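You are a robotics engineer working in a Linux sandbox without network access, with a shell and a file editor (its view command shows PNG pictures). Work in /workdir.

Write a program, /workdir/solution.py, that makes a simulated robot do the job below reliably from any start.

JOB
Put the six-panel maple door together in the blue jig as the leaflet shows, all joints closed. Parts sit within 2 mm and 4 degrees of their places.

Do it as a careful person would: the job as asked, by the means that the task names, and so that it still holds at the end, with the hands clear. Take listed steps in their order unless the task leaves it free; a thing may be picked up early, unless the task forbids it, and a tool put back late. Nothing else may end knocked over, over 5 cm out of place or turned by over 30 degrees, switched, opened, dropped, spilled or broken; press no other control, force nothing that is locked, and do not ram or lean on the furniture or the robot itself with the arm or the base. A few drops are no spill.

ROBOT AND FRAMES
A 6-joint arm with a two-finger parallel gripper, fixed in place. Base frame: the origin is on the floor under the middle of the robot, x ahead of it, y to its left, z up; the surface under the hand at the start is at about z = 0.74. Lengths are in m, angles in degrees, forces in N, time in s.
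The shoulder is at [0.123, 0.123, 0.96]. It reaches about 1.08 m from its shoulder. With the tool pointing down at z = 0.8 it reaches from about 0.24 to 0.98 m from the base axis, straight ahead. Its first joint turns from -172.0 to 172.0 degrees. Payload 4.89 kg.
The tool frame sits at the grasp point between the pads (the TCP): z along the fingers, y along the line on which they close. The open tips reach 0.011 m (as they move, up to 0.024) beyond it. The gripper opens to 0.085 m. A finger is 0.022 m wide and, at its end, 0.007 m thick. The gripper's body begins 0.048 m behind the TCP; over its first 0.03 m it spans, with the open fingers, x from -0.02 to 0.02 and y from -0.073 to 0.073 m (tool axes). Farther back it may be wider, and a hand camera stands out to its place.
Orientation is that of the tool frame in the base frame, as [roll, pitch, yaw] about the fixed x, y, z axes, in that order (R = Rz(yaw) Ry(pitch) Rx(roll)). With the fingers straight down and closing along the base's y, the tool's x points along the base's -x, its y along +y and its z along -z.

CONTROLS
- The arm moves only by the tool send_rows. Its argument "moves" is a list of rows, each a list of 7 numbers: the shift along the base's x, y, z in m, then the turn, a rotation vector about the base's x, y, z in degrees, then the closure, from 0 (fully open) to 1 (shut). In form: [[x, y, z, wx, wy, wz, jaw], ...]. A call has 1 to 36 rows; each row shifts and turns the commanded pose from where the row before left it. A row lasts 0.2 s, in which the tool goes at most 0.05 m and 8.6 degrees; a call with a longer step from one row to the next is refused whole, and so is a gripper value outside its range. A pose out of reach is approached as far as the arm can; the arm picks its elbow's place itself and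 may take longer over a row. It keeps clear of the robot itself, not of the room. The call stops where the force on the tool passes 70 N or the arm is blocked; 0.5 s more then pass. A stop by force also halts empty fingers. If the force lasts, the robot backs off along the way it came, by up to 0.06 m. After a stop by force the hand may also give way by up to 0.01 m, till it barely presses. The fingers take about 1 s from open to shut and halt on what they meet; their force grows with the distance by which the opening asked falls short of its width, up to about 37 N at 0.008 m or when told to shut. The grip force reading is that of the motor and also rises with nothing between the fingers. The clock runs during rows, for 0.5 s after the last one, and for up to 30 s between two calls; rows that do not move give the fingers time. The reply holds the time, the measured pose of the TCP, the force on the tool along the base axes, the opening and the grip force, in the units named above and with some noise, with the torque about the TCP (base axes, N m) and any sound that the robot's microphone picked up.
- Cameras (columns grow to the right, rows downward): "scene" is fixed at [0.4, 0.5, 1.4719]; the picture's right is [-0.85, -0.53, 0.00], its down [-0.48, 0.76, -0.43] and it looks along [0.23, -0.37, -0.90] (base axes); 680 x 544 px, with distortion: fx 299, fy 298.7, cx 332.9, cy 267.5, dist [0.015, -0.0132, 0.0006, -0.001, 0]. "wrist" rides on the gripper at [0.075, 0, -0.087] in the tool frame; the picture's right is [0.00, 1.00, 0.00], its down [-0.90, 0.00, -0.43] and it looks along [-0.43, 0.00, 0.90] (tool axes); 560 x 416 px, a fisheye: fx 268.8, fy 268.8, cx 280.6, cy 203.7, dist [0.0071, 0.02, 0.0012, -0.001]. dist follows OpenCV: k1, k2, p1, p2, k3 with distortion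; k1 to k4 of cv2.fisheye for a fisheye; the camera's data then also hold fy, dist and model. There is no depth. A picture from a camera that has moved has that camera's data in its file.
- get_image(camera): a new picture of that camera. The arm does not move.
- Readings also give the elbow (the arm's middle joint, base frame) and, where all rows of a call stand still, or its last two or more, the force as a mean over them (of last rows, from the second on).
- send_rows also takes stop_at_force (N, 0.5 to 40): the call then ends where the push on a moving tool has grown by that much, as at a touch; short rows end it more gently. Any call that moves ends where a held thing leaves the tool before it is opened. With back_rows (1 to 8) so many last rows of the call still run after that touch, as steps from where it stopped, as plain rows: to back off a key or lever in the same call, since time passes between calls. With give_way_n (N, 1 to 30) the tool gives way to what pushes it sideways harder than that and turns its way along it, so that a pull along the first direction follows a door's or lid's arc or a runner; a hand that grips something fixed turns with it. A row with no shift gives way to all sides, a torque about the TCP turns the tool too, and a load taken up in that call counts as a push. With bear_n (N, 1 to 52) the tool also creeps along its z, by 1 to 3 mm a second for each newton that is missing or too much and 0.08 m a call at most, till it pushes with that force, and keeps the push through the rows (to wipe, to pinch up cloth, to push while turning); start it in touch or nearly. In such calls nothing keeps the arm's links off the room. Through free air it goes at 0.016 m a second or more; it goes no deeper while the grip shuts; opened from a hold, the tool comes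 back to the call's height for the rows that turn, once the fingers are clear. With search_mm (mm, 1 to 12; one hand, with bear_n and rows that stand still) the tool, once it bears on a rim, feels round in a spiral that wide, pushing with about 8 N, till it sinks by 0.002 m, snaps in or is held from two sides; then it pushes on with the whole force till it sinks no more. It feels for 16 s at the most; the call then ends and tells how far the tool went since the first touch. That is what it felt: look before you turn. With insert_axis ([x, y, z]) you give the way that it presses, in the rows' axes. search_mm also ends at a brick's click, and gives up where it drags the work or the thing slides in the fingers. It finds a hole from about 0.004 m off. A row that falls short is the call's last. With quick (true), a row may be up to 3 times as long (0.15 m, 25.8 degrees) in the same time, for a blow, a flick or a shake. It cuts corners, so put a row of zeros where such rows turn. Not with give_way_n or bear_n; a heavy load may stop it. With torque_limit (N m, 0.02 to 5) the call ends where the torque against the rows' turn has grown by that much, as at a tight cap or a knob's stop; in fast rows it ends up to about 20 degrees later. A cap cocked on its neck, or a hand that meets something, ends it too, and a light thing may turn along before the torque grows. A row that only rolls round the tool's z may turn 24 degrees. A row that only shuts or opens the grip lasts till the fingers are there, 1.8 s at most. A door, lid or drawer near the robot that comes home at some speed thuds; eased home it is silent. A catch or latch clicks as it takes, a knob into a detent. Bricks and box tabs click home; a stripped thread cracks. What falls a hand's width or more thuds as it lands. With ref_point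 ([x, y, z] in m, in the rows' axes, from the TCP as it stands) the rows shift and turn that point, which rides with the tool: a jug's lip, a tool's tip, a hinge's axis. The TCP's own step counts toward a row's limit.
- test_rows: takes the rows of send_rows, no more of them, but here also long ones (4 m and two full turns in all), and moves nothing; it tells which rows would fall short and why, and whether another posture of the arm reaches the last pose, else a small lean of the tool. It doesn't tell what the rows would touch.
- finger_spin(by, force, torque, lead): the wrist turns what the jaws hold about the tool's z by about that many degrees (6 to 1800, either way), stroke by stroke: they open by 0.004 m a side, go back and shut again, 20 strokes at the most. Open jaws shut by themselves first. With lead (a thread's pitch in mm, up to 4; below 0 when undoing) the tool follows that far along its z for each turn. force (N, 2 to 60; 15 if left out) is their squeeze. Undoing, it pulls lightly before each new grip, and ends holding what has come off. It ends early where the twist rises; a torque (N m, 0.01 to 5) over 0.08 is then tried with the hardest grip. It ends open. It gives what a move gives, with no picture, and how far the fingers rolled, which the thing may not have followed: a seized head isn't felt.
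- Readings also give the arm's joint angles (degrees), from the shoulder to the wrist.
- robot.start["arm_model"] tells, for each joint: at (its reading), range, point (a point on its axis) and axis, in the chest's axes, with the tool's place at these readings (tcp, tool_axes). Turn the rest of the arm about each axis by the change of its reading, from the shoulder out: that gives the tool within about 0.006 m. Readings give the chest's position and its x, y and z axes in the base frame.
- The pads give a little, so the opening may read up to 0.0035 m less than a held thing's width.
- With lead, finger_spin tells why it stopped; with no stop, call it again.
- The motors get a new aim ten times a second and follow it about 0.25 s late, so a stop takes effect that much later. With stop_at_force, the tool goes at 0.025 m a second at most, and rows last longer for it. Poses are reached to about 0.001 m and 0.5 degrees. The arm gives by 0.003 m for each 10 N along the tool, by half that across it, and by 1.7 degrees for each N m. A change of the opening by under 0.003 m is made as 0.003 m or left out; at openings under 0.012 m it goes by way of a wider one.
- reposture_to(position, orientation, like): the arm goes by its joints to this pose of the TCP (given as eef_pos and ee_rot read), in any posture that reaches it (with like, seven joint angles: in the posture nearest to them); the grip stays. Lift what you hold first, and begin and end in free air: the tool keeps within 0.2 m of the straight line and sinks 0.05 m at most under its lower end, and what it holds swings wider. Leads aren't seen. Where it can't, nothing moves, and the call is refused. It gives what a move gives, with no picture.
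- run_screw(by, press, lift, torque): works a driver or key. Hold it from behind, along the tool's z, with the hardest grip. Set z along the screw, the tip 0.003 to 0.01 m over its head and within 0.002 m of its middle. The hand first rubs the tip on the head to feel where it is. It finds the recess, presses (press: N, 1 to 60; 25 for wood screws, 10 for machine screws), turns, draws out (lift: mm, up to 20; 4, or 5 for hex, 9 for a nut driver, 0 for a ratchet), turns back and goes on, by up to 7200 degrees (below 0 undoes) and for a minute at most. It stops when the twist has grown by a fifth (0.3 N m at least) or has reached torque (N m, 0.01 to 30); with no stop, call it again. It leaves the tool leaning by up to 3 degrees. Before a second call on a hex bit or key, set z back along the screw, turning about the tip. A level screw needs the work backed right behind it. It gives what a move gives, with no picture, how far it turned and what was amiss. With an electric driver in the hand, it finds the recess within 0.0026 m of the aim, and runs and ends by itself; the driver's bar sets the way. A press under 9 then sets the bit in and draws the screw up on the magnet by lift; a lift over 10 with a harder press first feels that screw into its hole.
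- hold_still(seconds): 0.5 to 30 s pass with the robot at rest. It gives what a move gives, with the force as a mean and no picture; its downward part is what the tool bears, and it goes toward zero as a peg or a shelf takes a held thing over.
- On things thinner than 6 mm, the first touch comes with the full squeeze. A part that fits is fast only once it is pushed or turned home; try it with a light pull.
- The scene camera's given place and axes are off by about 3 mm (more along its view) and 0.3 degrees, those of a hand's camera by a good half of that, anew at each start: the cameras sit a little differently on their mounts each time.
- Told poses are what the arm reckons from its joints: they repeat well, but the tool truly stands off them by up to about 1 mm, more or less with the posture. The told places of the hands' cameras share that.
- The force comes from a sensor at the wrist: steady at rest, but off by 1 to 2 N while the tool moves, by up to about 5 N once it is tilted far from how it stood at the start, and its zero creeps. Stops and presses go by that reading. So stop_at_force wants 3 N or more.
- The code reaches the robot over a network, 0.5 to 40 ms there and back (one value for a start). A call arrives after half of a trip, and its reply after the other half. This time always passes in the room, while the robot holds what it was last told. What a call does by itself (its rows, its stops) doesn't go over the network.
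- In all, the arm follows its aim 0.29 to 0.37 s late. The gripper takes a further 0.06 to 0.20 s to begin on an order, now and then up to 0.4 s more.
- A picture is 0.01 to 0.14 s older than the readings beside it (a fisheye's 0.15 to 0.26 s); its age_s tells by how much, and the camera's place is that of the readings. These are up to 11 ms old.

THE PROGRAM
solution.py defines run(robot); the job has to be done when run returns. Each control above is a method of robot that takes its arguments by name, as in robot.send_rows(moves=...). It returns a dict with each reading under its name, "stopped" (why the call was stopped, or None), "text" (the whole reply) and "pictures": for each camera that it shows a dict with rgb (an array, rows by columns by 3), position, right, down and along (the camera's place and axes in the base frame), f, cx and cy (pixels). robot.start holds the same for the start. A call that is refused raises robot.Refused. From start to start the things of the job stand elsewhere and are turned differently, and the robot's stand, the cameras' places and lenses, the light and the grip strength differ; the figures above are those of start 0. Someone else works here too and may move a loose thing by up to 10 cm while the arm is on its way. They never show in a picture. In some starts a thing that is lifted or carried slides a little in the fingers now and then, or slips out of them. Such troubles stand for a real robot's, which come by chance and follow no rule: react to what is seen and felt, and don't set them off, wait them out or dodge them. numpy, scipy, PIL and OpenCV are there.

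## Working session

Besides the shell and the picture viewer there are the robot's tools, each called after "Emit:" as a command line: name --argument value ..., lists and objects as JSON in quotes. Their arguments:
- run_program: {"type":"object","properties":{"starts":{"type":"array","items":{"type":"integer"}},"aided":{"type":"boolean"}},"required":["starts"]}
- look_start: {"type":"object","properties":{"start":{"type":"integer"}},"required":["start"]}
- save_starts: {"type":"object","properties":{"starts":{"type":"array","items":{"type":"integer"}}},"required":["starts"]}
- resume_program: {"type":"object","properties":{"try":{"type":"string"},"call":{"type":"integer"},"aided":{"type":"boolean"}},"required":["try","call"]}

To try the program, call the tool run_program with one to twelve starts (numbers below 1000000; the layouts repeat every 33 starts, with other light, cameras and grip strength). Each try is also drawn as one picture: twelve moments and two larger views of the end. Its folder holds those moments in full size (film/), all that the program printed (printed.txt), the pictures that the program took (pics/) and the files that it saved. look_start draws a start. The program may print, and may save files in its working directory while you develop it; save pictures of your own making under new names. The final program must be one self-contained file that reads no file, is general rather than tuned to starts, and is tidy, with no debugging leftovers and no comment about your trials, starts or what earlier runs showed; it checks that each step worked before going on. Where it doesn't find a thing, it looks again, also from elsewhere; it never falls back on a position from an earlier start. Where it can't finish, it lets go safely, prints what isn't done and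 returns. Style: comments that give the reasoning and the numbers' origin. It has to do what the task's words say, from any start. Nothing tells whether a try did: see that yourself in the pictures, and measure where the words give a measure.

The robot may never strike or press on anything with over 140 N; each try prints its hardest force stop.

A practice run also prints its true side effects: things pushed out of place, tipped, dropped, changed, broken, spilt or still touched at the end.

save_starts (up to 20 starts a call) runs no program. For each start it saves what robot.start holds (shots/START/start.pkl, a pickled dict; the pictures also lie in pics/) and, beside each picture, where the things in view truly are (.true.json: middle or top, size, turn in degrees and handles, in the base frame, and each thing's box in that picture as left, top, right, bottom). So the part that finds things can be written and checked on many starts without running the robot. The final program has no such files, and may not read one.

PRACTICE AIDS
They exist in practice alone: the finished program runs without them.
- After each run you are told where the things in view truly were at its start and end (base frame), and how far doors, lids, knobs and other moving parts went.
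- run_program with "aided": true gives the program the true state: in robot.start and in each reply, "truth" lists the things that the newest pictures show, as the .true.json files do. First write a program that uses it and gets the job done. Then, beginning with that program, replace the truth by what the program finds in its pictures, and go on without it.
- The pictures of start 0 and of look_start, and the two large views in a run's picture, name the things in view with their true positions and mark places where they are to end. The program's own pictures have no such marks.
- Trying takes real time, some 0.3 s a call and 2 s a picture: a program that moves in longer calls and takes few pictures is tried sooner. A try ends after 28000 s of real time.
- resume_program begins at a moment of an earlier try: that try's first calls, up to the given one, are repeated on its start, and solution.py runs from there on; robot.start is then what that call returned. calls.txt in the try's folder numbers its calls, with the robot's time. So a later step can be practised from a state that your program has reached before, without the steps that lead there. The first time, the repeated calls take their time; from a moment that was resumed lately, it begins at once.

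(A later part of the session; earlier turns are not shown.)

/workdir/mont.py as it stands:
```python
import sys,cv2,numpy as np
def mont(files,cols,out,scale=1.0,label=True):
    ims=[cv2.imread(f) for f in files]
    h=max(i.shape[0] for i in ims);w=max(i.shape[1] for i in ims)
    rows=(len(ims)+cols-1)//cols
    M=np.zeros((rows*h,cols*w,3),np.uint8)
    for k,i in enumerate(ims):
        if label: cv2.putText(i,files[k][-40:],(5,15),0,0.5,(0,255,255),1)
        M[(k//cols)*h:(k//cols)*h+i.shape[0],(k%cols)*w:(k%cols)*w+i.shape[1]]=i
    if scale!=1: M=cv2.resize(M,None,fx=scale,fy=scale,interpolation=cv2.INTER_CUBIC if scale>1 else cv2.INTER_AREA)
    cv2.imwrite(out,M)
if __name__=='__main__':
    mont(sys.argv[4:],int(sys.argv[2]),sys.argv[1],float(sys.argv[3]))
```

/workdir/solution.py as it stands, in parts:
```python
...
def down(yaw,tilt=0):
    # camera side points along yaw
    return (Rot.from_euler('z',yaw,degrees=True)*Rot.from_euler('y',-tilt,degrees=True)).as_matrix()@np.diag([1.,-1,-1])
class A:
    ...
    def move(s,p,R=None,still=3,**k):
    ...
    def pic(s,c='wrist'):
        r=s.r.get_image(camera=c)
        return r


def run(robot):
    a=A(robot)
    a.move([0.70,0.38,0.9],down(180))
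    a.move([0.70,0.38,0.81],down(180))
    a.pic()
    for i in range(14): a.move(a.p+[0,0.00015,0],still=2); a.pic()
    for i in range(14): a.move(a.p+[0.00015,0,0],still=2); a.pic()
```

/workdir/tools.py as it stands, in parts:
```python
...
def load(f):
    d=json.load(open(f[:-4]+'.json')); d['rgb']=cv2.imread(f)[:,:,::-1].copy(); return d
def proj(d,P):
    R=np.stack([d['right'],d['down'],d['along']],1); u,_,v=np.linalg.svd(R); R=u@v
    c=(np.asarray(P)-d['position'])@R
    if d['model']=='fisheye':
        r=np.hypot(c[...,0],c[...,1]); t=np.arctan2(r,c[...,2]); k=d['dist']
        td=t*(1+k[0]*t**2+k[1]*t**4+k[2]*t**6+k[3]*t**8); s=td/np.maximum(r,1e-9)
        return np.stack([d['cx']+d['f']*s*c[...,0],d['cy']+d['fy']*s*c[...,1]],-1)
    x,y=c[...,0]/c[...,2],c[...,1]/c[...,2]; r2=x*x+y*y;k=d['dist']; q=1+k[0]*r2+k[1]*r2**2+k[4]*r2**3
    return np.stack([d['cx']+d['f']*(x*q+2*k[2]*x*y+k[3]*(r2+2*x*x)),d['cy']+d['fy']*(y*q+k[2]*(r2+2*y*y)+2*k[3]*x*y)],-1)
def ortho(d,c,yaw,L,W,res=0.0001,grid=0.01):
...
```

```bash
cd /workdir; python3 - <<'E'
from tools import *
import glob
F=sorted(glob.glob('runs/006_start0/pics/*wrist.png'))[1:]
L=[l for l in open('runs/006_start0/printed.txt')][1:]
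d0=load(F[0])
def o(d):
    e=dict(d0); e['rgb']=d['rgb']
    return cv2.cvtColor(ortho(e,[0.638,0.40,0.785],90,0.09,0.03,0.0002,0),cv2.COLOR_BGR2GRAY).astype(np.float32)
a=o(d0)
for f,l in zip(F,L):
    d=load(f); W=np.eye(2,3,dtype=np.float32)
    _,W=cv2.findTransformECC(a,o(d),W,cv2.MOTION_TRANSLATION,(3,200,1e-7))
    print('seen dx,dy',np.round(-W[::-1,2]*0.2,2),'told cam',np.round((np.array(d['position'])-d0['position'])*1e3,1),d['along'],l[l.index('err'):][:22],l[l.rindex('[',0,l.rindex('[')):][:45])
E
```

```text
seen dx,dy [ 0. -0.] told cam [0. 0. 0.] [0.4299, -0.0003, -0.9029] err [0.7 0.4 0.3] [-0. [20.3, 45.0, 0.0, 77.0, 122.1, 90.0, 20.3] [0
seen dx,dy [0.06 0.09] told cam [0.  0.  0.1] [0.4299, -0.0004, -0.9028] err [0.7 0.3 0.4] [-0. [20.3, 45.0, 0.0, 77.0, 122.0, 90.0, 20.3] [0
seen dx,dy [0.05 0.09] told cam [0.  0.  0.1] [0.4299, -0.0004, -0.9028] err [0.7 0.1 0.4] [-0. [20.3, 45.0, 0.0, 77.0, 122.0, 90.0, 20.3] [-
seen dx,dy [0.06 0.08] told cam [0.  0.  0.1] [0.4299, -0.0004, -0.9028] err [ 0.7 -0.   0.4] [ [20.3, 45.0, 0.0, 77.0, 122.0, 90.0, 20.3] [0
seen dx,dy [-0.31  0.58] told cam [-0.3  0.5  0. ] [0.4299, -0.0003, -0.9028] err [0.4 0.3 0.4] [-0. [20.4, 45.0, 0.0, 77.0, 122.1, 90.0, 20.4] [0
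seen dx,dy [-0.24  0.5 ] told cam [-0.3  0.5  0. ] [0.4299, -0.0004, -0.9028] err [0.4 0.2 0.4] [-0. [20.4, 45.0, 0.0, 77.0, 122.0, 90.0, 20.4] [0
seen dx,dy [-0.24  0.5 ] told cam [-0.3  0.5  0. ] [0.4299, -0.0004, -0.9028] err [0.4 0.  0.4] [-0. [20.4, 45.0, 0.0, 77.0, 122.0, 90.0, 20.4] [0
seen dx,dy [-0.24  0.51] told cam [-0.3  0.5  0. ] [0.4299, -0.0003, -0.9028] err [ 0.4 -0.1  0.4] [ [20.4, 45.0, 0.0, 77.0, 122.0, 90.0, 20.4] [0
seen dx,dy [-0.24  0.5 ] told cam [-0.3  0.5  0. ] [0.4299, -0.0004, -0.9028] err [ 0.4 -0.3  0.4] [ [20.4, 45.0, 0.0, 77.0, 122.0, 90.0, 20.4] [0
seen dx,dy [-0.24  0.5 ] told cam [-0.3  0.5  0. ] [0.4299, -0.0004, -0.9028] err [ 0.4 -0.4  0.4] [ [20.4, 45.0, 0.0, 77.0, 122.0, 90.0, 20.4] [0
seen dx,dy [-0.24  0.49] told cam [-0.3  0.5  0. ] [0.4299, -0.0004, -0.9028] err [ 0.4 -0.6  0.4] [ [20.4, 45.0, 0.0, 77.0, 122.0, 90.0, 20.4] [0
seen dx,dy [-0.78  1.34] told cam [-0.8  1.5 -0.1] [0.4299, -0.0003, -0.9028] err [ 0.  -0.   0.5] [ [20.5, 45.0, 0.0, 77.0, 122.1, 90.0, 20.5] [0
seen dx,dy [-0.79  1.32] told cam [-0.8  1.5 -0.1] [0.4299, -0.0004, -0.9028] err [ 0.  -0.2  0.5] [ [20.5, 45.0, 0.0, 77.0, 122.1, 90.0, 20.5] [0
seen dx,dy [-0.78  1.33] told cam [-0.8  1.5 -0.1] [0.4299, -0.0003, -0.9028] err [ 0.  -0.3  0.5] [ [20.5, 45.0, 0.0, 77.0, 122.1, 90.0, 20.5] [0
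seen dx,dy [-0.78  1.33] told cam [-0.8  1.5 -0.1] [0.4299, -0.0003, -0.9028] err [ 0.  -0.5  0.5] [ [20.5, 45.0, 0.0, 77.0, 122.1, 90.0, 20.5] [0
seen dx,dy [-0.78  1.33] told cam [-0.8  1.5 -0.1] [0.4299, -0.0004, -0.9028] err [-0.1 -0.5  0.5] [ [20.5, 45.0, 0.0, 77.0, 122.1, 90.0, 20.5] [0
seen dx,dy [-0.02  1.77] told cam [-0.3  1.8  0. ] [0.4299, -0.0004, -0.9029] err [ 0.2 -0.2  0.6] [ [20.5, 45.1, 0.0, 76.9, 122.0, 90.0, 20.5] [0
seen dx,dy [-0.18  1.62] told cam [-0.5  1.6  0.2] [0.4303, -0.0005, -0.9026] err [ 0.1 -0.3  0.7] [ [20.5, 45.1, 0.0, 76.9, 122.0, 90.0, 20.5] [0
seen dx,dy [-0.18  1.62] told cam [-0.5  1.6  0.2] [0.4303, -0.0005, -0.9026] err [-0.1 -0.3  0.7] [ [20.5, 45.1, 0.0, 76.9, 122.0, 90.0, 20.5] [-
seen dx,dy [-0.17  1.61] told cam [-0.5  1.6  0.2] [0.4303, -0.0005, -0.9026] err [-0.2 -0.3  0.7] [ [20.5, 45.1, 0.0, 76.9, 122.0, 90.0, 20.5] [0
seen dx,dy [-0.19  1.63] told cam [-0.5  1.6  0.2] [0.4303, -0.0004, -0.9026] err [-0.4 -0.3  0.7] [ [20.5, 45.1, 0.0, 76.9, 122.0, 90.0, 20.5] [0
seen dx,dy [-0.18  1.62] told cam [-0.5  1.6  0.2] [0.4303, -0.0004, -0.9026] err [-0.5 -0.3  0.7] [ [20.5, 45.1, 0.0, 76.9, 122.0, 90.0, 20.5] [0
seen dx,dy [-0.18  1.62] told cam [-0.5  1.6  0.2] [0.4303, -0.0005, -0.9026] err [-0.7 -0.3  0.7] [ [20.5, 45.1, 0.0, 76.9, 122.0, 90.0, 20.5] [0
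seen dx,dy [-0.19  1.61] told cam [-0.5  1.6  0.2] [0.4303, -0.0005, -0.9026] err [-0.8 -0.3  0.7] [ [20.5, 45.1, 0.0, 76.9, 122.0, 90.0, 20.5] [0
seen dx,dy [0.69 1.56] told cam [0.4 1.7 0.3] [0.4299, -0.0001, -0.9029] err [-0.1 -0.2  0.7] [ [20.4, 45.1, 0.0, 76.7, 121.9, 90.0, 20.4] [-
seen dx,dy [0.66 1.61] told cam [0.4 1.7 0.3] [0.4299, -0.0002, -0.9029] err [-0.2 -0.2  0.7] [ [20.4, 45.1, 0.0, 76.7, 121.9, 90.0, 20.4] [-
seen dx,dy [0.65 1.62] told cam [0.4 1.7 0.3] [0.4299, -0.0001, -0.9029] err [-0.4 -0.2  0.7] [ [20.4, 45.1, 0.0, 76.7, 121.9, 90.0, 20.4] [-
seen dx,dy [0.65 1.62] told cam [0.4 1.7 0.3] [0.4299, -0.0001, -0.9029] err [-0.5 -0.2  0.7] [ [20.4, 45.1, 0.0, 76.7, 121.9, 90.0, 20.4] [-
seen dx,dy [0.65 1.61] told cam [0.4 1.7 0.3] [0.4299, -0.0002, -0.9029] err [-0.7 -0.2  0.7] [ [20.4, 45.1, 0.0, 76.7, 121.9, 90.0, 20.4] [-
```

```bash
cd /workdir; python3 - <<'E'
from mont import mont
P='runs/004_start0/pics/%03d_wrist.png'
import cv2,numpy as np
def crop(n,x0,y0,x1,y1,s=2.2): return cv2.resize(cv2.imread(P%n)[y0:y1,x0:x1],None,fx=s,fy=s,interpolation=cv2.INTER_CUBIC)
ims=[crop(n,80,40,480,300,1.6) for n in (67,69,73,76,78,82,84,103,108)]
cv2.imwrite('view/a.png',np.vstack([np.hstack(ims[i:i+3]) for i in (0,3,6)]))
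E
```

```text
(no output)
```

View /workdir/view/a.png

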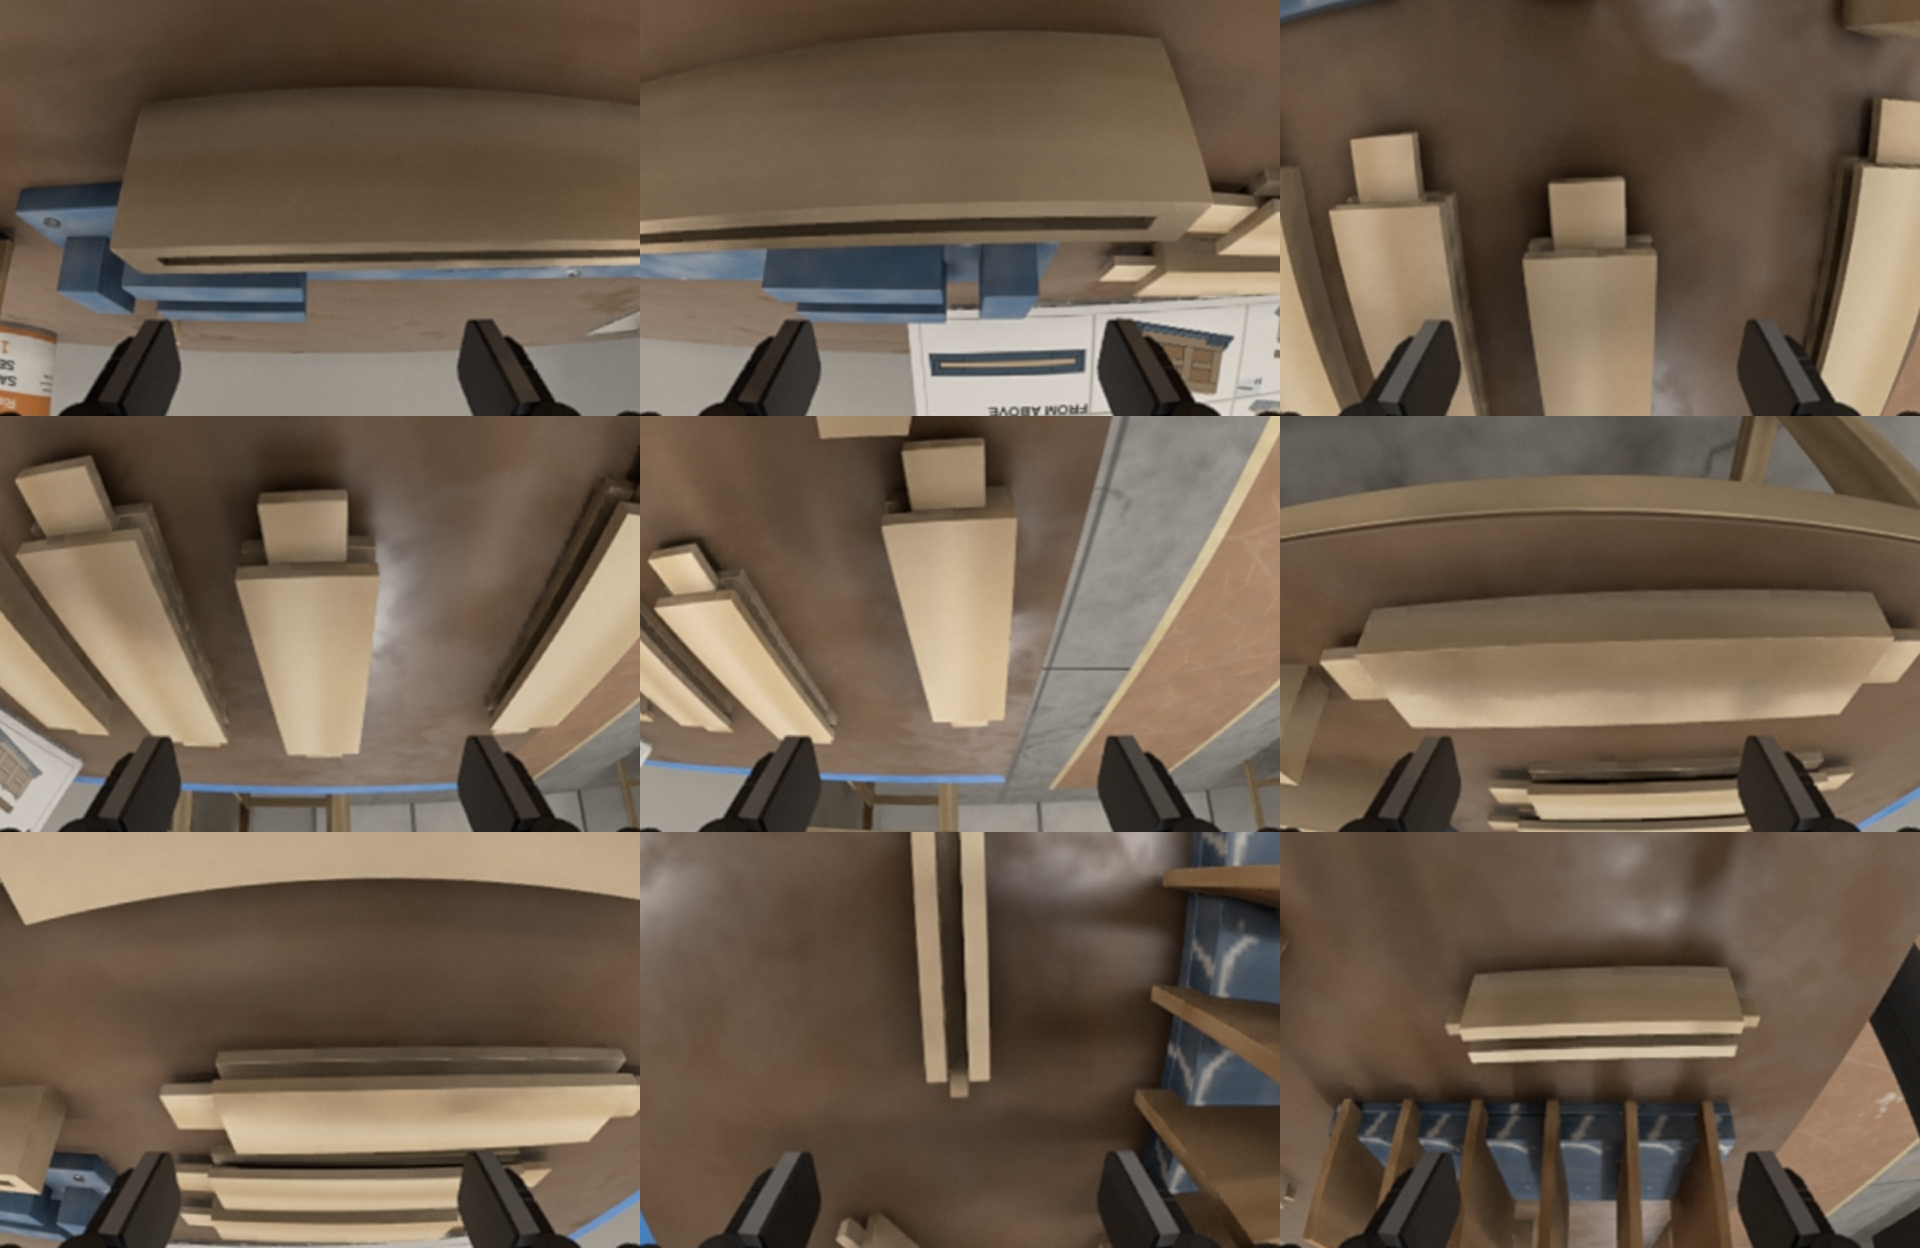

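```bash
cd /workdir; python3 - <<'E'
from tools import *
P='runs/004_start0/pics/%03d_wrist.png'
A=[ortho(load(P%n),[0.74,y,z],90,0.16,0.11,0.00025) for n,y,z in ((37,-0.03,0.775),(49,-0.03,0.775),(52,-0.03,0.775),(42,0.38,0.775),(45,0.38,0.775),(62,0.38,0.775))]
cv2.imwrite('view/a.png',np.vstack([np.hstack(A[:3]),np.hstack(A[3:])]))
E
```

```text
(no output)
```

View /workdir/view/a.png

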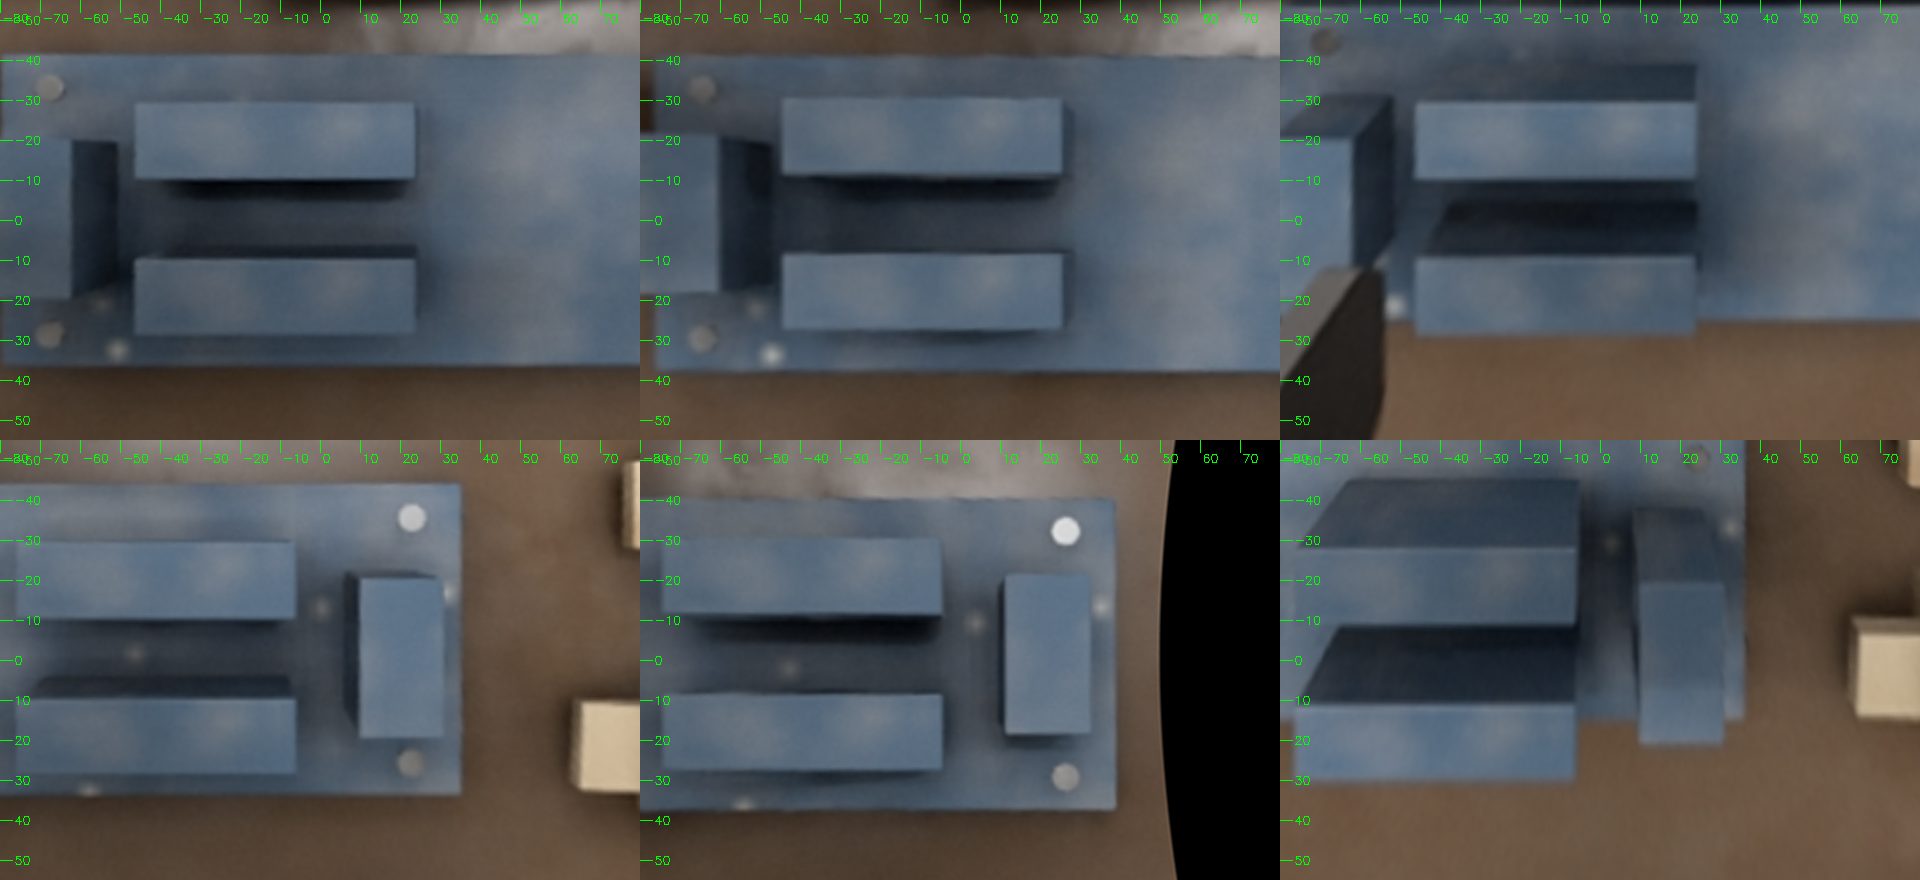

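```bash
cd /workdir; cat > src/a_geom.py <<'E'
import itertools

import cv2
import numpy as np
from scipy.spatial.transform import Rotation

MM = 0.001
DEG = np.pi / 180
X, Y, Z = np.eye(3)


# ---------------------------------------------------------------- poses (4 x 4 matrices)

def pose(rot=None, at=(0, 0, 0)):
    T = np.eye(4)
    if rot is not None:
        T[:3, :3] = rot
    T[:3, 3] = at
    return T


def shift(x=0.0, y=0.0, z=0.0):
    return pose(None, (x, y, z))


def turn(axis, degrees):
    return pose(Rotation.from_rotvec(np.asarray(axis) * degrees * DEG).as_matrix())


def motion(v):
    """The pose for six numbers: a shift (m) and a rotation vector (rad)."""
    return pose(Rotation.from_rotvec(v[3:]).as_matrix(), v[:3])


def numbers(T):
    """The inverse of motion()."""
    return np.r_[T[:3, 3], Rotation.from_matrix(T[:3, :3]).as_rotvec()]


def inv(T):
    return pose(T[:3, :3].T, -T[:3, :3].T @ T[:3, 3])


def apply(T, points):
    return np.asarray(points) @ T[:3, :3].T + T[:3, 3]


def unit(v):
    return v / np.maximum(np.linalg.norm(v, axis=-1, keepdims=True), 1e-12)


def heading(v):
    return np.arctan2(v[1], v[0]) / DEG


def spread(x, y, z, rx, ry, rz):
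    """Six standard deviations, given in mm and degrees."""
    return np.array([x * MM, y * MM, z * MM, rx * DEG, ry * DEG, rz * DEG])


def span(half, step):
    n = int(round(half / step))
    return np.arange(-n, n + 1) * step
E
cat > src/b_shape.py <<'E'


# ---------------------------------------------------------------- shapes

class Shape:
    """A solid made of boxes (x0, x1, y0, y1, z0, z1, in mm) with points along its outer edges.

    Each point has the direction of its edge and the normals of the two faces that meet there.
    """

    def __init__(self, name, boxes, colour, step=4.0):
        self.name, self.colour = name, colour
        boxes = np.sort(np.array(boxes, float).reshape(-1, 3, 2), axis=2)
        self.boxes = boxes * MM
        self.half = np.abs(self.boxes).max(axis=(0, 2))
        cuts = [np.unique(boxes[:, a]) for a in range(3)]
        full = np.zeros([len(c) + 1 for c in cuts], bool)       # cells, with an empty border
        for box in boxes:
            full[tuple(slice(*(np.searchsorted(cuts[a], box[a]) + 1)) for a in range(3))] = True
        self.edges = []
        for a in range(3):
            b, c = (a + 1) % 3, (a + 2) % 3
            cells = full.transpose(a, b, c)
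            for j, k in itertools.product(range(len(cuts[b])), range(len(cuts[c]))):
                four = cells[:, j:j + 2, k:k + 2].reshape(-1, 4)
                corner = np.where(four.sum(1) == 1, four.argmax(1), -1)
                for which, run in itertools.groupby(range(len(corner)), corner.__getitem__):
                    if which >= 0:
                        run = list(run)
                        ends = np.zeros((2, 3))
                        ends[:, a] = cuts[a][run[0] - 1], cuts[a][run[-1]]
                        ends[:, b], ends[:, c] = cuts[b][j], cuts[c][k]
                        self.edges.append((ends, np.eye(3)[b] * (1 - 2 * (which // 2)),
                                           np.eye(3)[c] * (1 - 2 * (which % 2))))
        rows = []
        for index, (ends, n1, n2) in enumerate(self.edges):
            length = np.linalg.norm(ends[1] - ends[0])
            # Short edges get more than their share: they alone fix a long part lengthwise.
            count = int(max(2, min(length / 2.0, 6), length / step))
            margin = min(1.5, length / 3) / length
            for t in np.linspace(margin, 1 - margin, count):
                rows.append(np.r_[(ends[0] + t * (ends[1] - ends[0])) * MM,
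                                  (ends[1] - ends[0]) / length, n1, n2, index])
        rows = np.array(rows)
        self.points, self.along, self.n1, self.n2 = (rows[:, i:i + 3] for i in (0, 3, 6, 9))
        self.edge = rows[:, 12].astype(int)

    def hides(self, T, eye, points):
        """Which of the points (base frame) this solid, standing at T, hides from the eye."""
        back = inv(T)
        start = apply(back, eye)
        ray = apply(back, points) - start
        ray = np.where(np.abs(ray) < 1e-9, 1e-9, ray)
        t = (self.boxes[None] - start[None, None, :, None]) / ray[:, None, :, None]
        enter, leave = t.min(3).max(2), t.max(3).min(2)
        limit = 1 - 0.3 * MM / np.linalg.norm(ray, axis=1, keepdims=True)
        return ((enter < leave) & (enter < limit) & (leave > 0)).any(1)


def both(*boxes, axis):
    """The boxes and their mirror images along an axis."""
    sign = np.ones(6)
    sign[2 * axis:2 * axis + 2] = -1
    return [np.array(b) * s for b in boxes for s in (np.ones(6), sign)]
E
cat > src/c_view.py <<'E'


# ---------------------------------------------------------------- pictures

class View:
    """One picture with its camera. `told` is the camera's pose as the robot gives it."""

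    def __init__(self, picture):
        self.rgb = np.asarray(picture["rgb"], np.float32)
        u, _, vt = np.linalg.svd(np.stack([picture[k] for k in ("right", "down", "along")], 1))
        self.told = pose(u @ vt, picture["position"])
        self.T = self.told
        self.f = np.array([picture["f"], picture.get("fy", picture["f"])])
        self.centre = np.array([picture["cx"], picture["cy"]])
        self.dist = np.asarray(picture["dist"], float)
        self.fisheye = picture["model"] == "fisheye"
        self.smooth = cv2.GaussianBlur(self.rgb, (0, 0), 0.6)
        self.valid = np.ones(self.rgb.shape[:2], np.uint8)
        self.valid[:3] = self.valid[-3:] = self.valid[:, :3] = self.valid[:, -3:] = 0
        if self.fisheye:
            v, u = np.indices(self.valid.shape)
            # The lens's image circle ends about 1.07 focal lengths from the centre.
            self.valid[np.hypot(u - self.centre[0], v - self.centre[1]) > 1.04 * self.f[0]] = 0

    @property
    def eye(self):
        return self.T[:3, 3]

    def project(self, points):
        c = (points - self.eye) @ self.T[:3, :3]
        k = self.dist
        if self.fisheye:
            r = np.maximum(np.hypot(c[..., 0], c[..., 1]), 1e-9)
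            t = np.minimum(np.arctan2(r, c[..., 2]), 1.5)
            t2 = t * t
            bent = t * (1 + t2 * (k[0] + t2 * (k[1] + t2 * (k[2] + t2 * k[3]))))
            return c[..., :2] * (bent / r)[..., None] * self.f + self.centre
        x, y = (np.clip(c[..., i] / np.maximum(c[..., 2], 1e-3), -1.7, 1.7) for i in (0, 1))
        r2 = x * x + y * y
        q = 1 + r2 * (k[0] + r2 * (k[1] + r2 * k[4]))
        return np.stack([x * q + 2 * k[2] * x * y + k[3] * (r2 + 2 * x * x),
                         y * q + 2 * k[3] * x * y + k[2] * (r2 + 2 * y * y)], -1) * self.f + self.centre

    def shows(self, uv):
        return sample(self.valid, uv, cv2.INTER_NEAREST) > 0


def sample(image, uv, mode=cv2.INTER_LINEAR):
    """The image's values at pixel places of any array shape; zero outside."""
    flat = np.asarray(uv, np.float32).reshape(-1, 2)
    padded = np.zeros((len(flat) // 1000 * 1000 + 1000, 2), np.float32)   # remap limits a side's length
    padded[:len(flat)] = flat
    out = cv2.remap(image, padded.reshape(-1, 1000, 2), None, mode)
    return out.reshape((-1,) + image.shape[2:])[:len(flat)].reshape(uv.shape[:-1] + image.shape[2:])
E
cat > meas.py <<'E'
# offline bundle adjustment for dimensions
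import sys,glob
exec(''.join(open(f'src/{n}.py').read() for n in ('a_geom','b_shape','c_view')))
from tools import load
from scipy.optimize import least_squares
def mk(name,d):
    if name=='jig':
        b=[(-d['pl'],d['pl'],-d['pw'],d['pw'],0,d['pt'])]+both(*both((d['c0'],d['c1'],d['s'],d['co'],d['pt'],d['ch']),axis=1),(d['e0'],d['e1'],-d['ew'],d['ew'],d['pt'],d['eh']),axis=0)
    if name=='stile':
        L,t,h,g=d['L'],d['t'],d['h'],d['g']
        b=both((-L,L,g,t,0,h),axis=1)+both((d['m3'],L,-g,g,0,h),(d['m1'],d['m2'],-g,g,0,d['gd']),axis=0)+[(-d['m0'],d['m0'],-g,g,0,d['gd']),(-L,L,-g,g,0,20)]
    if name=='rail':
        w,t,s,g=d['rw'],d['rt'],d['rs'],d['rg']
        b=both((-s,s,-w,w,g,t),axis=2)+[(-s,s,-d['rc'],d['rc'],-g,g)]+both((s,d['rl'],-d['tw'],d['tw'],-d['tt'],d['tt']),axis=0)
        b=np.array(b);b[:,4:]+=9.5
    if name=='muntin':
        b=both((-d['ml'],d['ml'],d['mg'],d['mt'],0,d['mh']),axis=1)+[(-d['ml'],d['ml'],-d['mg'],d['mg'],10,d['mw'])]+both((d['ml'],d['mL'],-d['mtt'],d['mtt'],10.5,d['mw']-0.01),axis=0)
    if name=='panel':
        b=[(-d['aL'],d['aL'],-d['at'],d['at'],8,d['ah'])]
    return Shape(name,b,None)
D=dict(pl=272,pw=45,pt=10,c0=155,c1=225,s=9.8,co=29,ch=35,e0=241,e1=262,ew=20,eh=35.2,
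 L=240,t=9.5,h=45,g=3.2,m3=230.3,m2=204.5,m1=85.5,m0=59.5,gd=35,
 rw=22.5,rt=9.5,rs=84,rg=3.2,rc=12.5,rl=104,tw=12.4,tt=3.0,
 ml=49.8,mg=3.2,mt=9.5,mh=30,mw=20,mL=59.5,mtt=3.0,aL=59.5,at=3,ah=91.5)
parts=[('jig',[0.7395,0.1495,90]),('stile',[0.65,0.19,93]),('rail',[0.626,0.596,92]),('rail',[0.702,0.578,90]),('muntin',[0.589,-0.344,2]),('muntin',[0.761,-0.356,37]),('panel',[0.533,-0.215,90]),('panel',[0.573,-0.215,90]),('panel',[0.613,-0.215,90])]
F=['runs/003_start0/pics/%03d_wrist.png'%n for n in (17,20,23,25,28,30,32,35,40,43)]+[f for f in sorted(glob.glob('runs/004_start0/pics/*wrist.png'))[1:]]
V=[View(load(f)) for f in F]
mask=np.median([v.rgb.mean(2) for v in V],0)
hand=(np.percentile([v.rgb[...,0] for v in V],80,axis=0)<62)
hand=cv2.dilate(cv2.morphologyEx(hand.astype(np.uint8),cv2.MORPH_CLOSE,np.ones((25,25))),np.ones((25,25)))
for v in V: v.valid[hand>0]=0
keys=list(D); x0=np.r_[np.zeros(6),[D[k] for k in keys],np.zeros(3*len(parts)),np.zeros(6*len(V)),0,0]
def unpack(x):
    m=motion(np.r_[x[:3]*MM,x[3:6]*DEG]); d=dict(zip(keys,x[6:6+len(keys)])); o=6+len(keys)
    Ts=[shift(p[0]+x[o+3*i]*MM,p[1]+x[o+3*i+1]*MM,0.74+x[-1]*MM)@turn(Z,p[2]+x[o+3*i+2]) for i,(n,p) in enumerate(parts)]; o+=3*len(parts)
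    for i,v in enumerate(V): v.T=v.told@m@motion(np.r_[x[o+6*i:o+6*i+3]*MM,x[o+6*i+3:o+6*i+6]*DEG])
    return d,Ts
x=x0.copy()
for it,rad in enumerate((5,4,3,2,1.5,1.5)):
    d,Ts=unpack(x); S={n:mk(n,d) for n in set(p[0] for p in parts)}
    obs=[]
    for vi,v in enumerate(V):
        for pi,(n,_) in enumerate(parts):
            s=S[n];T=Ts[pi];R=T[:3,:3];P=apply(T,s.points); e=unit(v.eye-P)
            n1,n2=s.n1@R.T,s.n2@R.T
            top=(n1[:,2]>.9)|(n2[:,2]>.9); side=np.where(n1[:,2:]>.9,n2,n1)
            uv=v.project(P); ok=top&v.shows(uv)&(np.linalg.norm(v.eye-P,axis=1)<0.22)&(e[:,2]>0.45)
            cs=(side*e).sum(1); ok&=(cs<-0.01)|(cs>0.25)
            for (m,_),U in zip(parts,Ts):
                if ok.any(): ok[ok]=~S[m].hides(U,v.eye,P[ok])
            if ok.sum()<5: continue
            I=np.where(ok)[0];P=P[I];uv=uv[I]
            t=unit(v.project(P+1e-4*s.along[I]@R.T)-uv); nn=np.c_[-t[:,1],t[:,0]]
            nn*=np.sign(((v.project(P+1e-4*side[I])-uv)*nn).sum(1))[:,None]
            ss=np.arange(-rad-1,rad+1.01,0.25)
            q=uv[:,None,None]+ss[None,:,None,None]*nn[:,None,None]+np.array([-1,0,1])[None,None,:,None]*t[:,None,None]
            pr=sample(v.smooth,q,cv2.INTER_CUBIC).mean(2)
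            pr=pr@(np.array([-.3,.3,1.]) if n=='jig' else np.array([.4,.5,.1]))
            g=pr[:,:-4]-pr[:,4:]; sc=ss[2:-2]
            k=np.argmax(g,1); good=(k>1)&(k<g.shape[1]-2)&(g.max(1)>5); k=np.clip(k,2,g.shape[1]-3); r=np.arange(len(k))
            a,b,c=g[r,k-2],g[r,k],g[r,k+2]; off=sc[k]+0.5*0.5*(a-c)/np.minimum(a-2*b+c,-1e-6)
            ed=s.edge[I]; E=np.array([s.edges[j][0] for j in ed]); fr=np.linalg.norm(s.points[I]/MM-E[:,0],axis=1)/np.linalg.norm(E[:,1]-E[:,0],axis=1)
            obs.append((vi,pi,ed[good],fr[good],(uv+off[:,None]*nn)[good],nn[good]))
    cache={}
    def edges(n,d):
        key=(n,tuple(d[k] for k in DEP[n]))
        if key not in cache: cache[key]=np.array([e[0] for e in mk(n,d).edges])*MM
        return cache[key]
    DEP={'jig':keys[:12],'stile':keys[12:21],'rail':keys[21:29],'muntin':keys[29:36],'panel':keys[36:]}
    def res(x,raw=False):
        d,Ts=unpack(x); out=[]
        for vi,pi,ed,fr,uv,nn in obs:
            E=edges(parts[pi][0],d)[ed]; P=apply(Ts[pi],E[:,0]+fr[:,None]*(E[:,1]-E[:,0]))
            out.append(((V[vi].project(P)-uv)*nn).sum(1)+x[-2])
        if raw: return out
        o=6+len(keys)+3*len(parts)
        return np.r_[np.concatenate(out)/0.3/2,x[:3]/2,x[3:6]/.2,(x[6:6+len(keys)]-x0[6:6+len(keys)])/np.array([0.02 if k in('L','t','h','rw','rt','mt','mh') else 3 for k in keys]),(x[o:-2].reshape(-1,6)/[.15,.15,.15,.02,.02,.02]).ravel(),x[-1]/1,x[-2]/.2]
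    for j in range(2):
        r=res(x); J=np.stack([(res(x+1e-3*e)-r)/1e-3 for e in np.eye(len(x))],1)
        nobs=sum(len(o[2]) for o in obs); w=np.ones(len(r)); w[:nobs]=1/(1+(r[:nobs]/(0.3*rad))**2)
        H=J.T@(J*w[:,None]); dx=-np.linalg.solve(H+1e-6*np.eye(len(x)),J.T@(w*r))
        x=x+dx
        for a_,b_ in (('ch','eh'),): 
            i,k=6+keys.index(a_),6+keys.index(b_)
            if x[k]<x[i]+0.01: x[k]=x[i]+0.01
        for a_,b_ in (('tt','rg'),('tw','rc'),('mtt','mg')):
            i,k=6+keys.index(a_),6+keys.index(b_)
            if x[i]>x[k]-0.01: print('clip',a_,x[i],x[k]); x[i]=x[k]-0.01
    r=np.concatenate(res(x,True)); print(it,len(r),'mad px',np.median(np.abs(r)),'mount',np.round(x[:6],3),'bias,z',x[-2:])
sd=np.sqrt(np.diag(np.linalg.inv(H)))
print(' '.join(f'{k}={x[6+i]:.2f}({sd[6+i]:.2f})' for i,k in enumerate(keys)))
o=6+len(keys); print(np.round(x[o:o+3*len(parts)].reshape(-1,3),2)); o+=3*len(parts); print('view offsets rms',x[o:-2].reshape(-1,6).std(0))
E
time python3 meas.py
```

```text
clip tw 12.41725268899118 11.707652934713918
0 6071 mad px 0.1231948609007545 mount [ 0.474  0.993 -1.383 -0.005  0.195  0.096] bias,z [ 0.11343593 -0.33320076]
clip tw 12.37733464585251 12.092664089176447
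1 6128 mad px 0.11421991098364331 mount [ 0.378  1.077 -1.769 -0.028  0.221  0.115] bias,z [ 0.15796879 -0.12002391]
2 6112 mad px 0.10768010652829554 mount [ 0.396  1.028 -1.729 -0.029  0.22   0.118] bias,z [ 0.16025626 -0.18223141]
3 6071 mad px 0.10706956709060073 mount [ 0.403  1.007 -1.729 -0.035  0.216  0.119] bias,z [ 0.15818249 -0.18879353]
4 6078 mad px 0.1076786010167253 mount [ 0.406  0.991 -1.731 -0.04   0.213  0.119] bias,z [ 0.15637339 -0.19449785]
5 6079 mad px 0.10704262173485901 mount [ 0.409  0.991 -1.73  -0.039  0.212  0.119] bias,z [ 0.15531233 -0.19644776]
pl=274.75(0.08) pw=44.58(0.03) pt=10.95(0.08) c0=155.30(0.08) c1=224.82(0.07) s=10.05(0.04) co=28.79(0.03) ch=37.41(0.07) e0=240.85(0.11) e1=261.85(0.10) ew=19.77(0.06) eh=37.42(0.11) L=240.00(0.02) t=9.52(0.02) h=45.01(0.02) g=3.25(0.02) m3=230.26(0.09) m2=204.69(0.13) m1=85.26(0.22) m0=59.65(0.23) gd=35.15(0.17) rw=22.47(0.02) rt=9.49(0.02) rs=79.90(0.09) rg=4.08(0.08) rc=12.50(3.00) rl=103.84(0.10) tw=12.37(0.04) tt=2.87(0.06) ml=49.48(0.11) mg=3.36(0.04) mt=9.49(0.02) mh=30.00(0.02) mw=20.81(0.13) mL=59.16(0.16) mtt=2.81(0.09) aL=59.03(0.13) at=2.73(0.04) ah=91.12(0.21)
[[ 0.22  0.56 -0.01]
 [-0.63  0.57  0.1 ]
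 [-0.03  0.49  0.2 ]
 [-0.11  0.04 -0.52]
 [-0.88 -0.08  0.38]
 [-0.6  -0.12  0.13]
 [-0.15  0.01 -0.22]
 [-0.1  -0.17 -0.18]
 [-0.09 -0.03 -0.3 ]]
view offsets rms [0.1261782  0.08924985 0.10658699 0.00415356 0.0093982  0.0072748 ]
real	0m18.056s
user	0m18.617s
sys	0m0.494s
```

```bash
cd /workdir; python3 - <<'E'
s=open('solution.py').read()
s=s[:s.index('def run')]
s+='''
def run(robot):
    a=A(robot)
    a.move([0.75,0.2,0.95],down(90))
    def step(row,n,pic=False,**k):
        out=[];p0=None
        for i in range(n):
            r=robot.send_rows(moves=[row+[0]]+[[0]*7]*(1 if pic else 0),**k)
            if p0 is None: p0=np.array(r['eef_pos'])
            o=str(np.round((r['eef_pos']-p0)*1e3,1).tolist())
            if pic: o+=' %.2f %.2f'%tuple(np.degrees(robot.get_image(camera='wrist')['pictures']['wrist']['right'][1:]))
            elif any(row[3:]): o=str(r['ee_rot'])
            out.append(o)
        print(row,k,' '.join(out))
    step([0,0,0,0,0,0.04],14,True)
    step([0,0,0,0.07,0,0],12)
    step([0,0,0,0,0.07,0],12)
    step([0.0002,0,0,0,0,0],14,give_way_n=20)
    step([0,0.0002,0,0,0,0],14,give_way_n=20)
    step([0.0002,0,0,0,0,0],14,ref_point=[0,0,-0.1])
    step([0.0002,0,0,0,0,0],14,quick=True)
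    step([0,0,-0.0002,0,0,0],14)
    step([0.0002,0,0,0,0,0],30)
    step([0,0.0002,0,0,0,0],30)
'''
open('solution.py','w').write(s)
E
```

```text
(no output)
```

Emit:
run_program --starts '[1]' --aided true

```text
start 1: the program ran to its end; ended at 154 s after 183 calls; force stops 0; side effects: none; picture: runs/007_start1/film.png
truly, at the start (base frame, m): maple stile middle [0.656, 0.145, 0.762], turned 95.0 degrees; maple stile middle [0.556, 0.14, 0.762], turned -88.0 degrees; end rail middle [0.585, 0.594, 0.749], turned -8.0 degrees; middle rail middle [0.676, 0.593, 0.749], turned -2.0 degrees; middle rail middle [0.745, 0.565, 0.749], turned 0.0 degrees; end rail middle [0.826, 0.596, 0.749], turned -12.0 degrees; door panel middle [0.575, -0.2, 0.79], turned -101.0 degrees; door panel middle [0.615, -0.208, 0.79], turned -101.0 degrees; door panel middle [0.654, -0.215, 0.79], turned -101.0 degrees; door panel middle [0.693, -0.223, 0.79], turned -101.0 degrees; door panel middle [0.733, -0.23, 0.79], turned -101.0 degrees; door panel middle [0.772, -0.238, 0.79], turned -101.0 degrees; maple muntin middle [0.976, 0.016, 0.755], turned 66.0 degrees; maple muntin middle [0.65, -0.379, 0.755], turned -124.0 degrees; maple muntin middle [0.939, -0.284, 0.755], turned 130.0 degrees; panel holder middle [0.674, -0.219, 0.752], turned -101.0 degrees
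truly, at the end (base frame, m): maple stile middle [0.656, 0.145, 0.762], turned 95.0 degrees; maple stile middle [0.556, 0.14, 0.762], turned -88.0 degrees; end rail middle [0.585, 0.594, 0.749], turned -8.0 degrees; middle rail middle [0.676, 0.593, 0.749], turned -2.0 degrees; middle rail middle [0.745, 0.565, 0.749], turned 0.0 degrees; end rail middle [0.826, 0.596, 0.749], turned -12.0 degrees; door panel middle [0.575, -0.2, 0.79], turned -101.0 degrees; door panel middle [0.615, -0.208, 0.79], turned -101.0 degrees; door panel middle [0.654, -0.215, 0.79], turned -101.0 degrees; door panel middle [0.693, -0.223, 0.79], turned -101.0 degrees; door panel middle [0.733, -0.23, 0.79], turned -101.0 degrees; door panel middle [0.772, -0.238, 0.79], turned -101.0 degrees; maple muntin middle [0.976, 0.016, 0.755], turned 66.0 degrees; maple muntin middle [0.65, -0.379, 0.755], turned -124.0 degrees; maple muntin middle [0.939, -0.284, 0.755], turned 130.0 degrees; frame leaflet middle [1.026, 0.406, 0.873], turned -103.0 degrees
6] [-179.4, -0.9, 90.6] [-179.4, -0.9, 90.6]
[0.0002, 0, 0, 0, 0, 0] {'give_way_n': 20} [0.0, 0.0, 0.0] [0.0, 0.0, 0.0] [0.0, 0.0, 0.0] [0.7, -0.2, 0.2] [1.0, -0.4, 0.0] [1.0, -0.4, 0.0] [1.0, -0.4, 0.0] [1.0, -0.4, 0.0] [1.0, -0.4, 0.0] [2.3, 0.4, 0.0] [2.2, 0.4, 0.1] [2.3, 0.4, 0.0] [2.3, 0.4, 0.0] [2.3, 0.4, 0.0]
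[0, 0.0002, 0, 0, 0, 0] {'give_way_n': 20} [0.0, 0.0, 0.0] [0.0, 0.0, 0.0] [0.0, 0.0, 0.0] [-0.1, 0.0, 0.0] [0.2, 0.8, 0.1] [0.2, 0.7, 0.2] [0.2, 0.7, 0.1] [0.2, 0.7, 0.1] [0.2, 0.7, 0.1] [0.5, 2.1, 0.0] [0.5, 2.1, 0.0] [0.5, 2.1, 0.0] [0.5, 2.1, 0.0] [0.5, 2.1, 0.0]
[0.0002, 0, 0, 0, 0, 0] {'ref_point': [0, 0, -0.1]} [0.0, 0.0, 0.0] [0.0, 0.0, 0.0] [0.0, 0.0, 0.0] [0.2, 0.6, -0.1] [0.2, 0.5, 0.0] [1.4, 0.1, -0.1] [1.4, 0.1, 0.0] [1.4, 0.2, -0.1] [1.4, 0.1, -0.1] [1.4, 0.2, -0.1] [1.4, 0.1, -0.1] [2.1, 0.1, -0.1] [2.1, 0.2, -0.1] [2.1, 0.2, -0.1]
[0.0002, 0, 0, 0, 0, 0] {'quick': True} [0.0, 0.0, 0.0] [1.1, -0.4, 0.0] [1.1, -0.3, 0.0] [1.1, -0.3, 0.0] [1.1, -0.3, 0.0] [2.1, 0.4, 0.2] [2.1, 0.3, 0.0] [2.1, 0.4, 0.0] [2.1, 0.4, 0.0] [2.1, 0.4, 0.0] [2.1, 0.4, 0.0] [3.2, 0.1, 0.1] [3.2, 0.2, 0.0] [3.2, 0.2, 0.0]
[0, 0, -0.0002, 0, 0, 0] {} [0.0, 0.0, 0.0] [0.0, 0.0, 0.0] [0.0, 0.0, 0.0] [0.0, -0.2, -0.9] [0.0, -0.2, -0.9] [0.0, -0.3, -0.9] [0.0, -0.2, -0.9] [0.0, -0.3, -0.9] [0.1, -0.3, -1.9] [0.1, -0.4, -1.9] [0.1, -0.3, -1.9] [0.1, -0.4, -1.9] [0.1, -0.3, -1.9] [0.0, -0.2, -2.8]
[0.0002, 0, 0, 0, 0, 0] {} [0.0, 0.0, 0.0] [0.0, 0.1, -0.1] [1.1, -0.3, 0.1] [1.1, -0.2, 0.0] [1.1, -0.2, 0.0] [1.1, -0.3, 0.0] [1.1, -0.2, 0.0] [1.1, -0.3, 0.0] [2.3, 0.5, -0.2] [2.3, 0.4, -0.2] [2.3, 0.4, -0.2] [2.3, 0.4, -0.2] [2.3, 0.4, -0.2] [3.5, 0.1, -0.3] [3.5, 0.2, -0.3] [3.5, 0.1, -0.3] [3.5, 0.1, -0.3] [3.5, 0.2, -0.3] [4.3, -0.2, -0.4] [4.3, -0.1, -0.3] [4.3, -0.1, -0.3] [4.3, -0.1, -0.3] [4.3, -0.1, -0.3] [5.2, -0.4, -0.1] [5.3, -0.5, -0.1] [5.3, -0.5, -0.1] [5.3, -0.5, -0.1] [5.6, 0.7, -0.1] [5.6, 0.6, -0.1] [6.3, 0.3, -0.3]
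[0, 0.0002, 0, 0, 0, 0] {} [0.0, 0.0, 0.0] [0.0, 0.0, -0.1] [0.0, 0.0, 0.0] [0.0, 0.0, 0.0] [0.4, 0.9, -0.1] [0.4, 0.8, -0.1] [0.4, 0.8, -0.1] [-0.7, 1.0, 0.0] [-0.7, 1.0, -0.1] [-0.5, 1.8, -0.2] [-0.5, 1.7, -0.1] [-0.5, 1.8, -0.1] [-0.5, 1.7, -0.1] [-0.5, 1.8, -0.1] [0.0, 3.3, -0.1] [0.0, 3.2, 0.0] [0.0, 3.2, 0.0] [0.0, 3.2, 0.0] [0.0, 3.2, 0.0] [0.1, 4.0, -0.3] [0.1, 4.0, -0.3] [0.2, 4.0, -0.3] [0.1, 4.0, -0.3] [0.2, 4.0, -0.3] [-0.6, 5.2, -0.1] [-0.5, 5.2, -0.1] [-0.6, 5.2, -0.1] [-0.6, 5.2, -0.1] [-0.6, 5.2, -0.2] [-0.5, 5.2, -0.1]
```

```bash
cd /workdir; head -4 runs/007_start1/printed.txt
```

```text
move [0.75 0.2  0.95] err [ 0.3  0.  -0.3] [ 0.1 -0.2  0.1] [0.2911, 0.029, 1.3151] [5.4, 33.3, 0.0, 75.2, 108.7, 89.9, 95.3] [0.0, -0.1, -0.2] 3.7
[0, 0, 0, 0, 0, 0.04] {} [0.0, 0.0, 0.0] 0.09 0.18 [0.0, 0.0, 0.0] 0.09 0.18 [0.0, 0.0, 0.0] 0.09 0.18 [0.0, 0.0, 0.0] 0.09 0.18 [0.0, 0.0, 0.0] 0.09 0.18 [0.0, 0.0, 0.0] 0.09 0.18 [0.0, 0.0, 0.0] 0.09 0.18 [0.0, 0.0, 0.0] 0.09 0.18 [0.0, 0.0, 0.0] 0.09 0.18 [0.0, 0.0, 0.0] 0.56 0.19 [0.0, 0.0, 0.0] 0.56 0.19 [0.0, 0.0, 0.0] 0.56 0.19 [0.0, 0.0, 0.0] 0.56 0.19 [0.0, 0.0, 0.0] 0.56 0.19
[0, 0, 0, 0.07, 0, 0] {} [179.8, -0.1, 90.6] [179.8, -0.1, 90.6] [179.8, -0.1, 90.6] [179.8, -0.1, 90.6] [179.8, -0.1, 90.6] [179.8, -0.1, 90.6] [179.6, -0.6, 90.6] [179.6, -0.6, 90.6] [179.7, -0.6, 90.6] [179.7, -0.6, 90.6] [179.7, -0.6, 90.6] [-179.8, -0.8, 90.6]
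[0, 0, 0, 0, 0.07, 0] {} [-179.9, -0.8, 90.6] [-179.9, -0.8, 90.6] [-179.9, -0.8, 90.6] [-179.9, -0.8, 90.6] [-179.9, -0.8, 90.6] [-179.9, -0.8, 90.6] [-179.9, -0.8, 90.6] [-179.4, -0.9, 90.5] [-179.4, -0.9, 90.6] [-179.4, -0.9, 90.6] [-179.4, -0.9, 90.6] [-179.4, -0.9, 90.6]
```

```bash
cd /workdir; python3 - <<'E'
s=open('solution.py').read()
s=s[:s.index('def run')]
s+='''
def run(robot):
    a=A(robot); out=[]
    def shot():
        r=a.pic('scene'); out.append((r['pictures']['scene'],a.last['eef_pos'],a.last['ee_rot'],a.last['gripper_width']))
    a.move([0.55,0.2,1.2],down(180))
    c=np.array([0.4,0.5,1.4719]); al=np.array([0.2307,-0.3655,-0.9018]); rt=np.array([-0.8457,-0.5337,0]); dn=np.cross(al,rt)
    z=-rt; 
    for x,j in ((dn,0.8),(dn,0.4),(-al,0.4),(-al,0),(-al,0.9),(al,0.9)):
        R=np.stack([x,np.cross(z,x),z],1); u,_,v=np.linalg.svd(R); R=u@v
        a.jaw=j; a.move(c+0.27*al+z*0.08,R,still=6); shot()
    pickle.dump(out,open('hand.pkl','wb'))
'''
open('solution.py','w').write(s)
E
```

```text
(no output)
```

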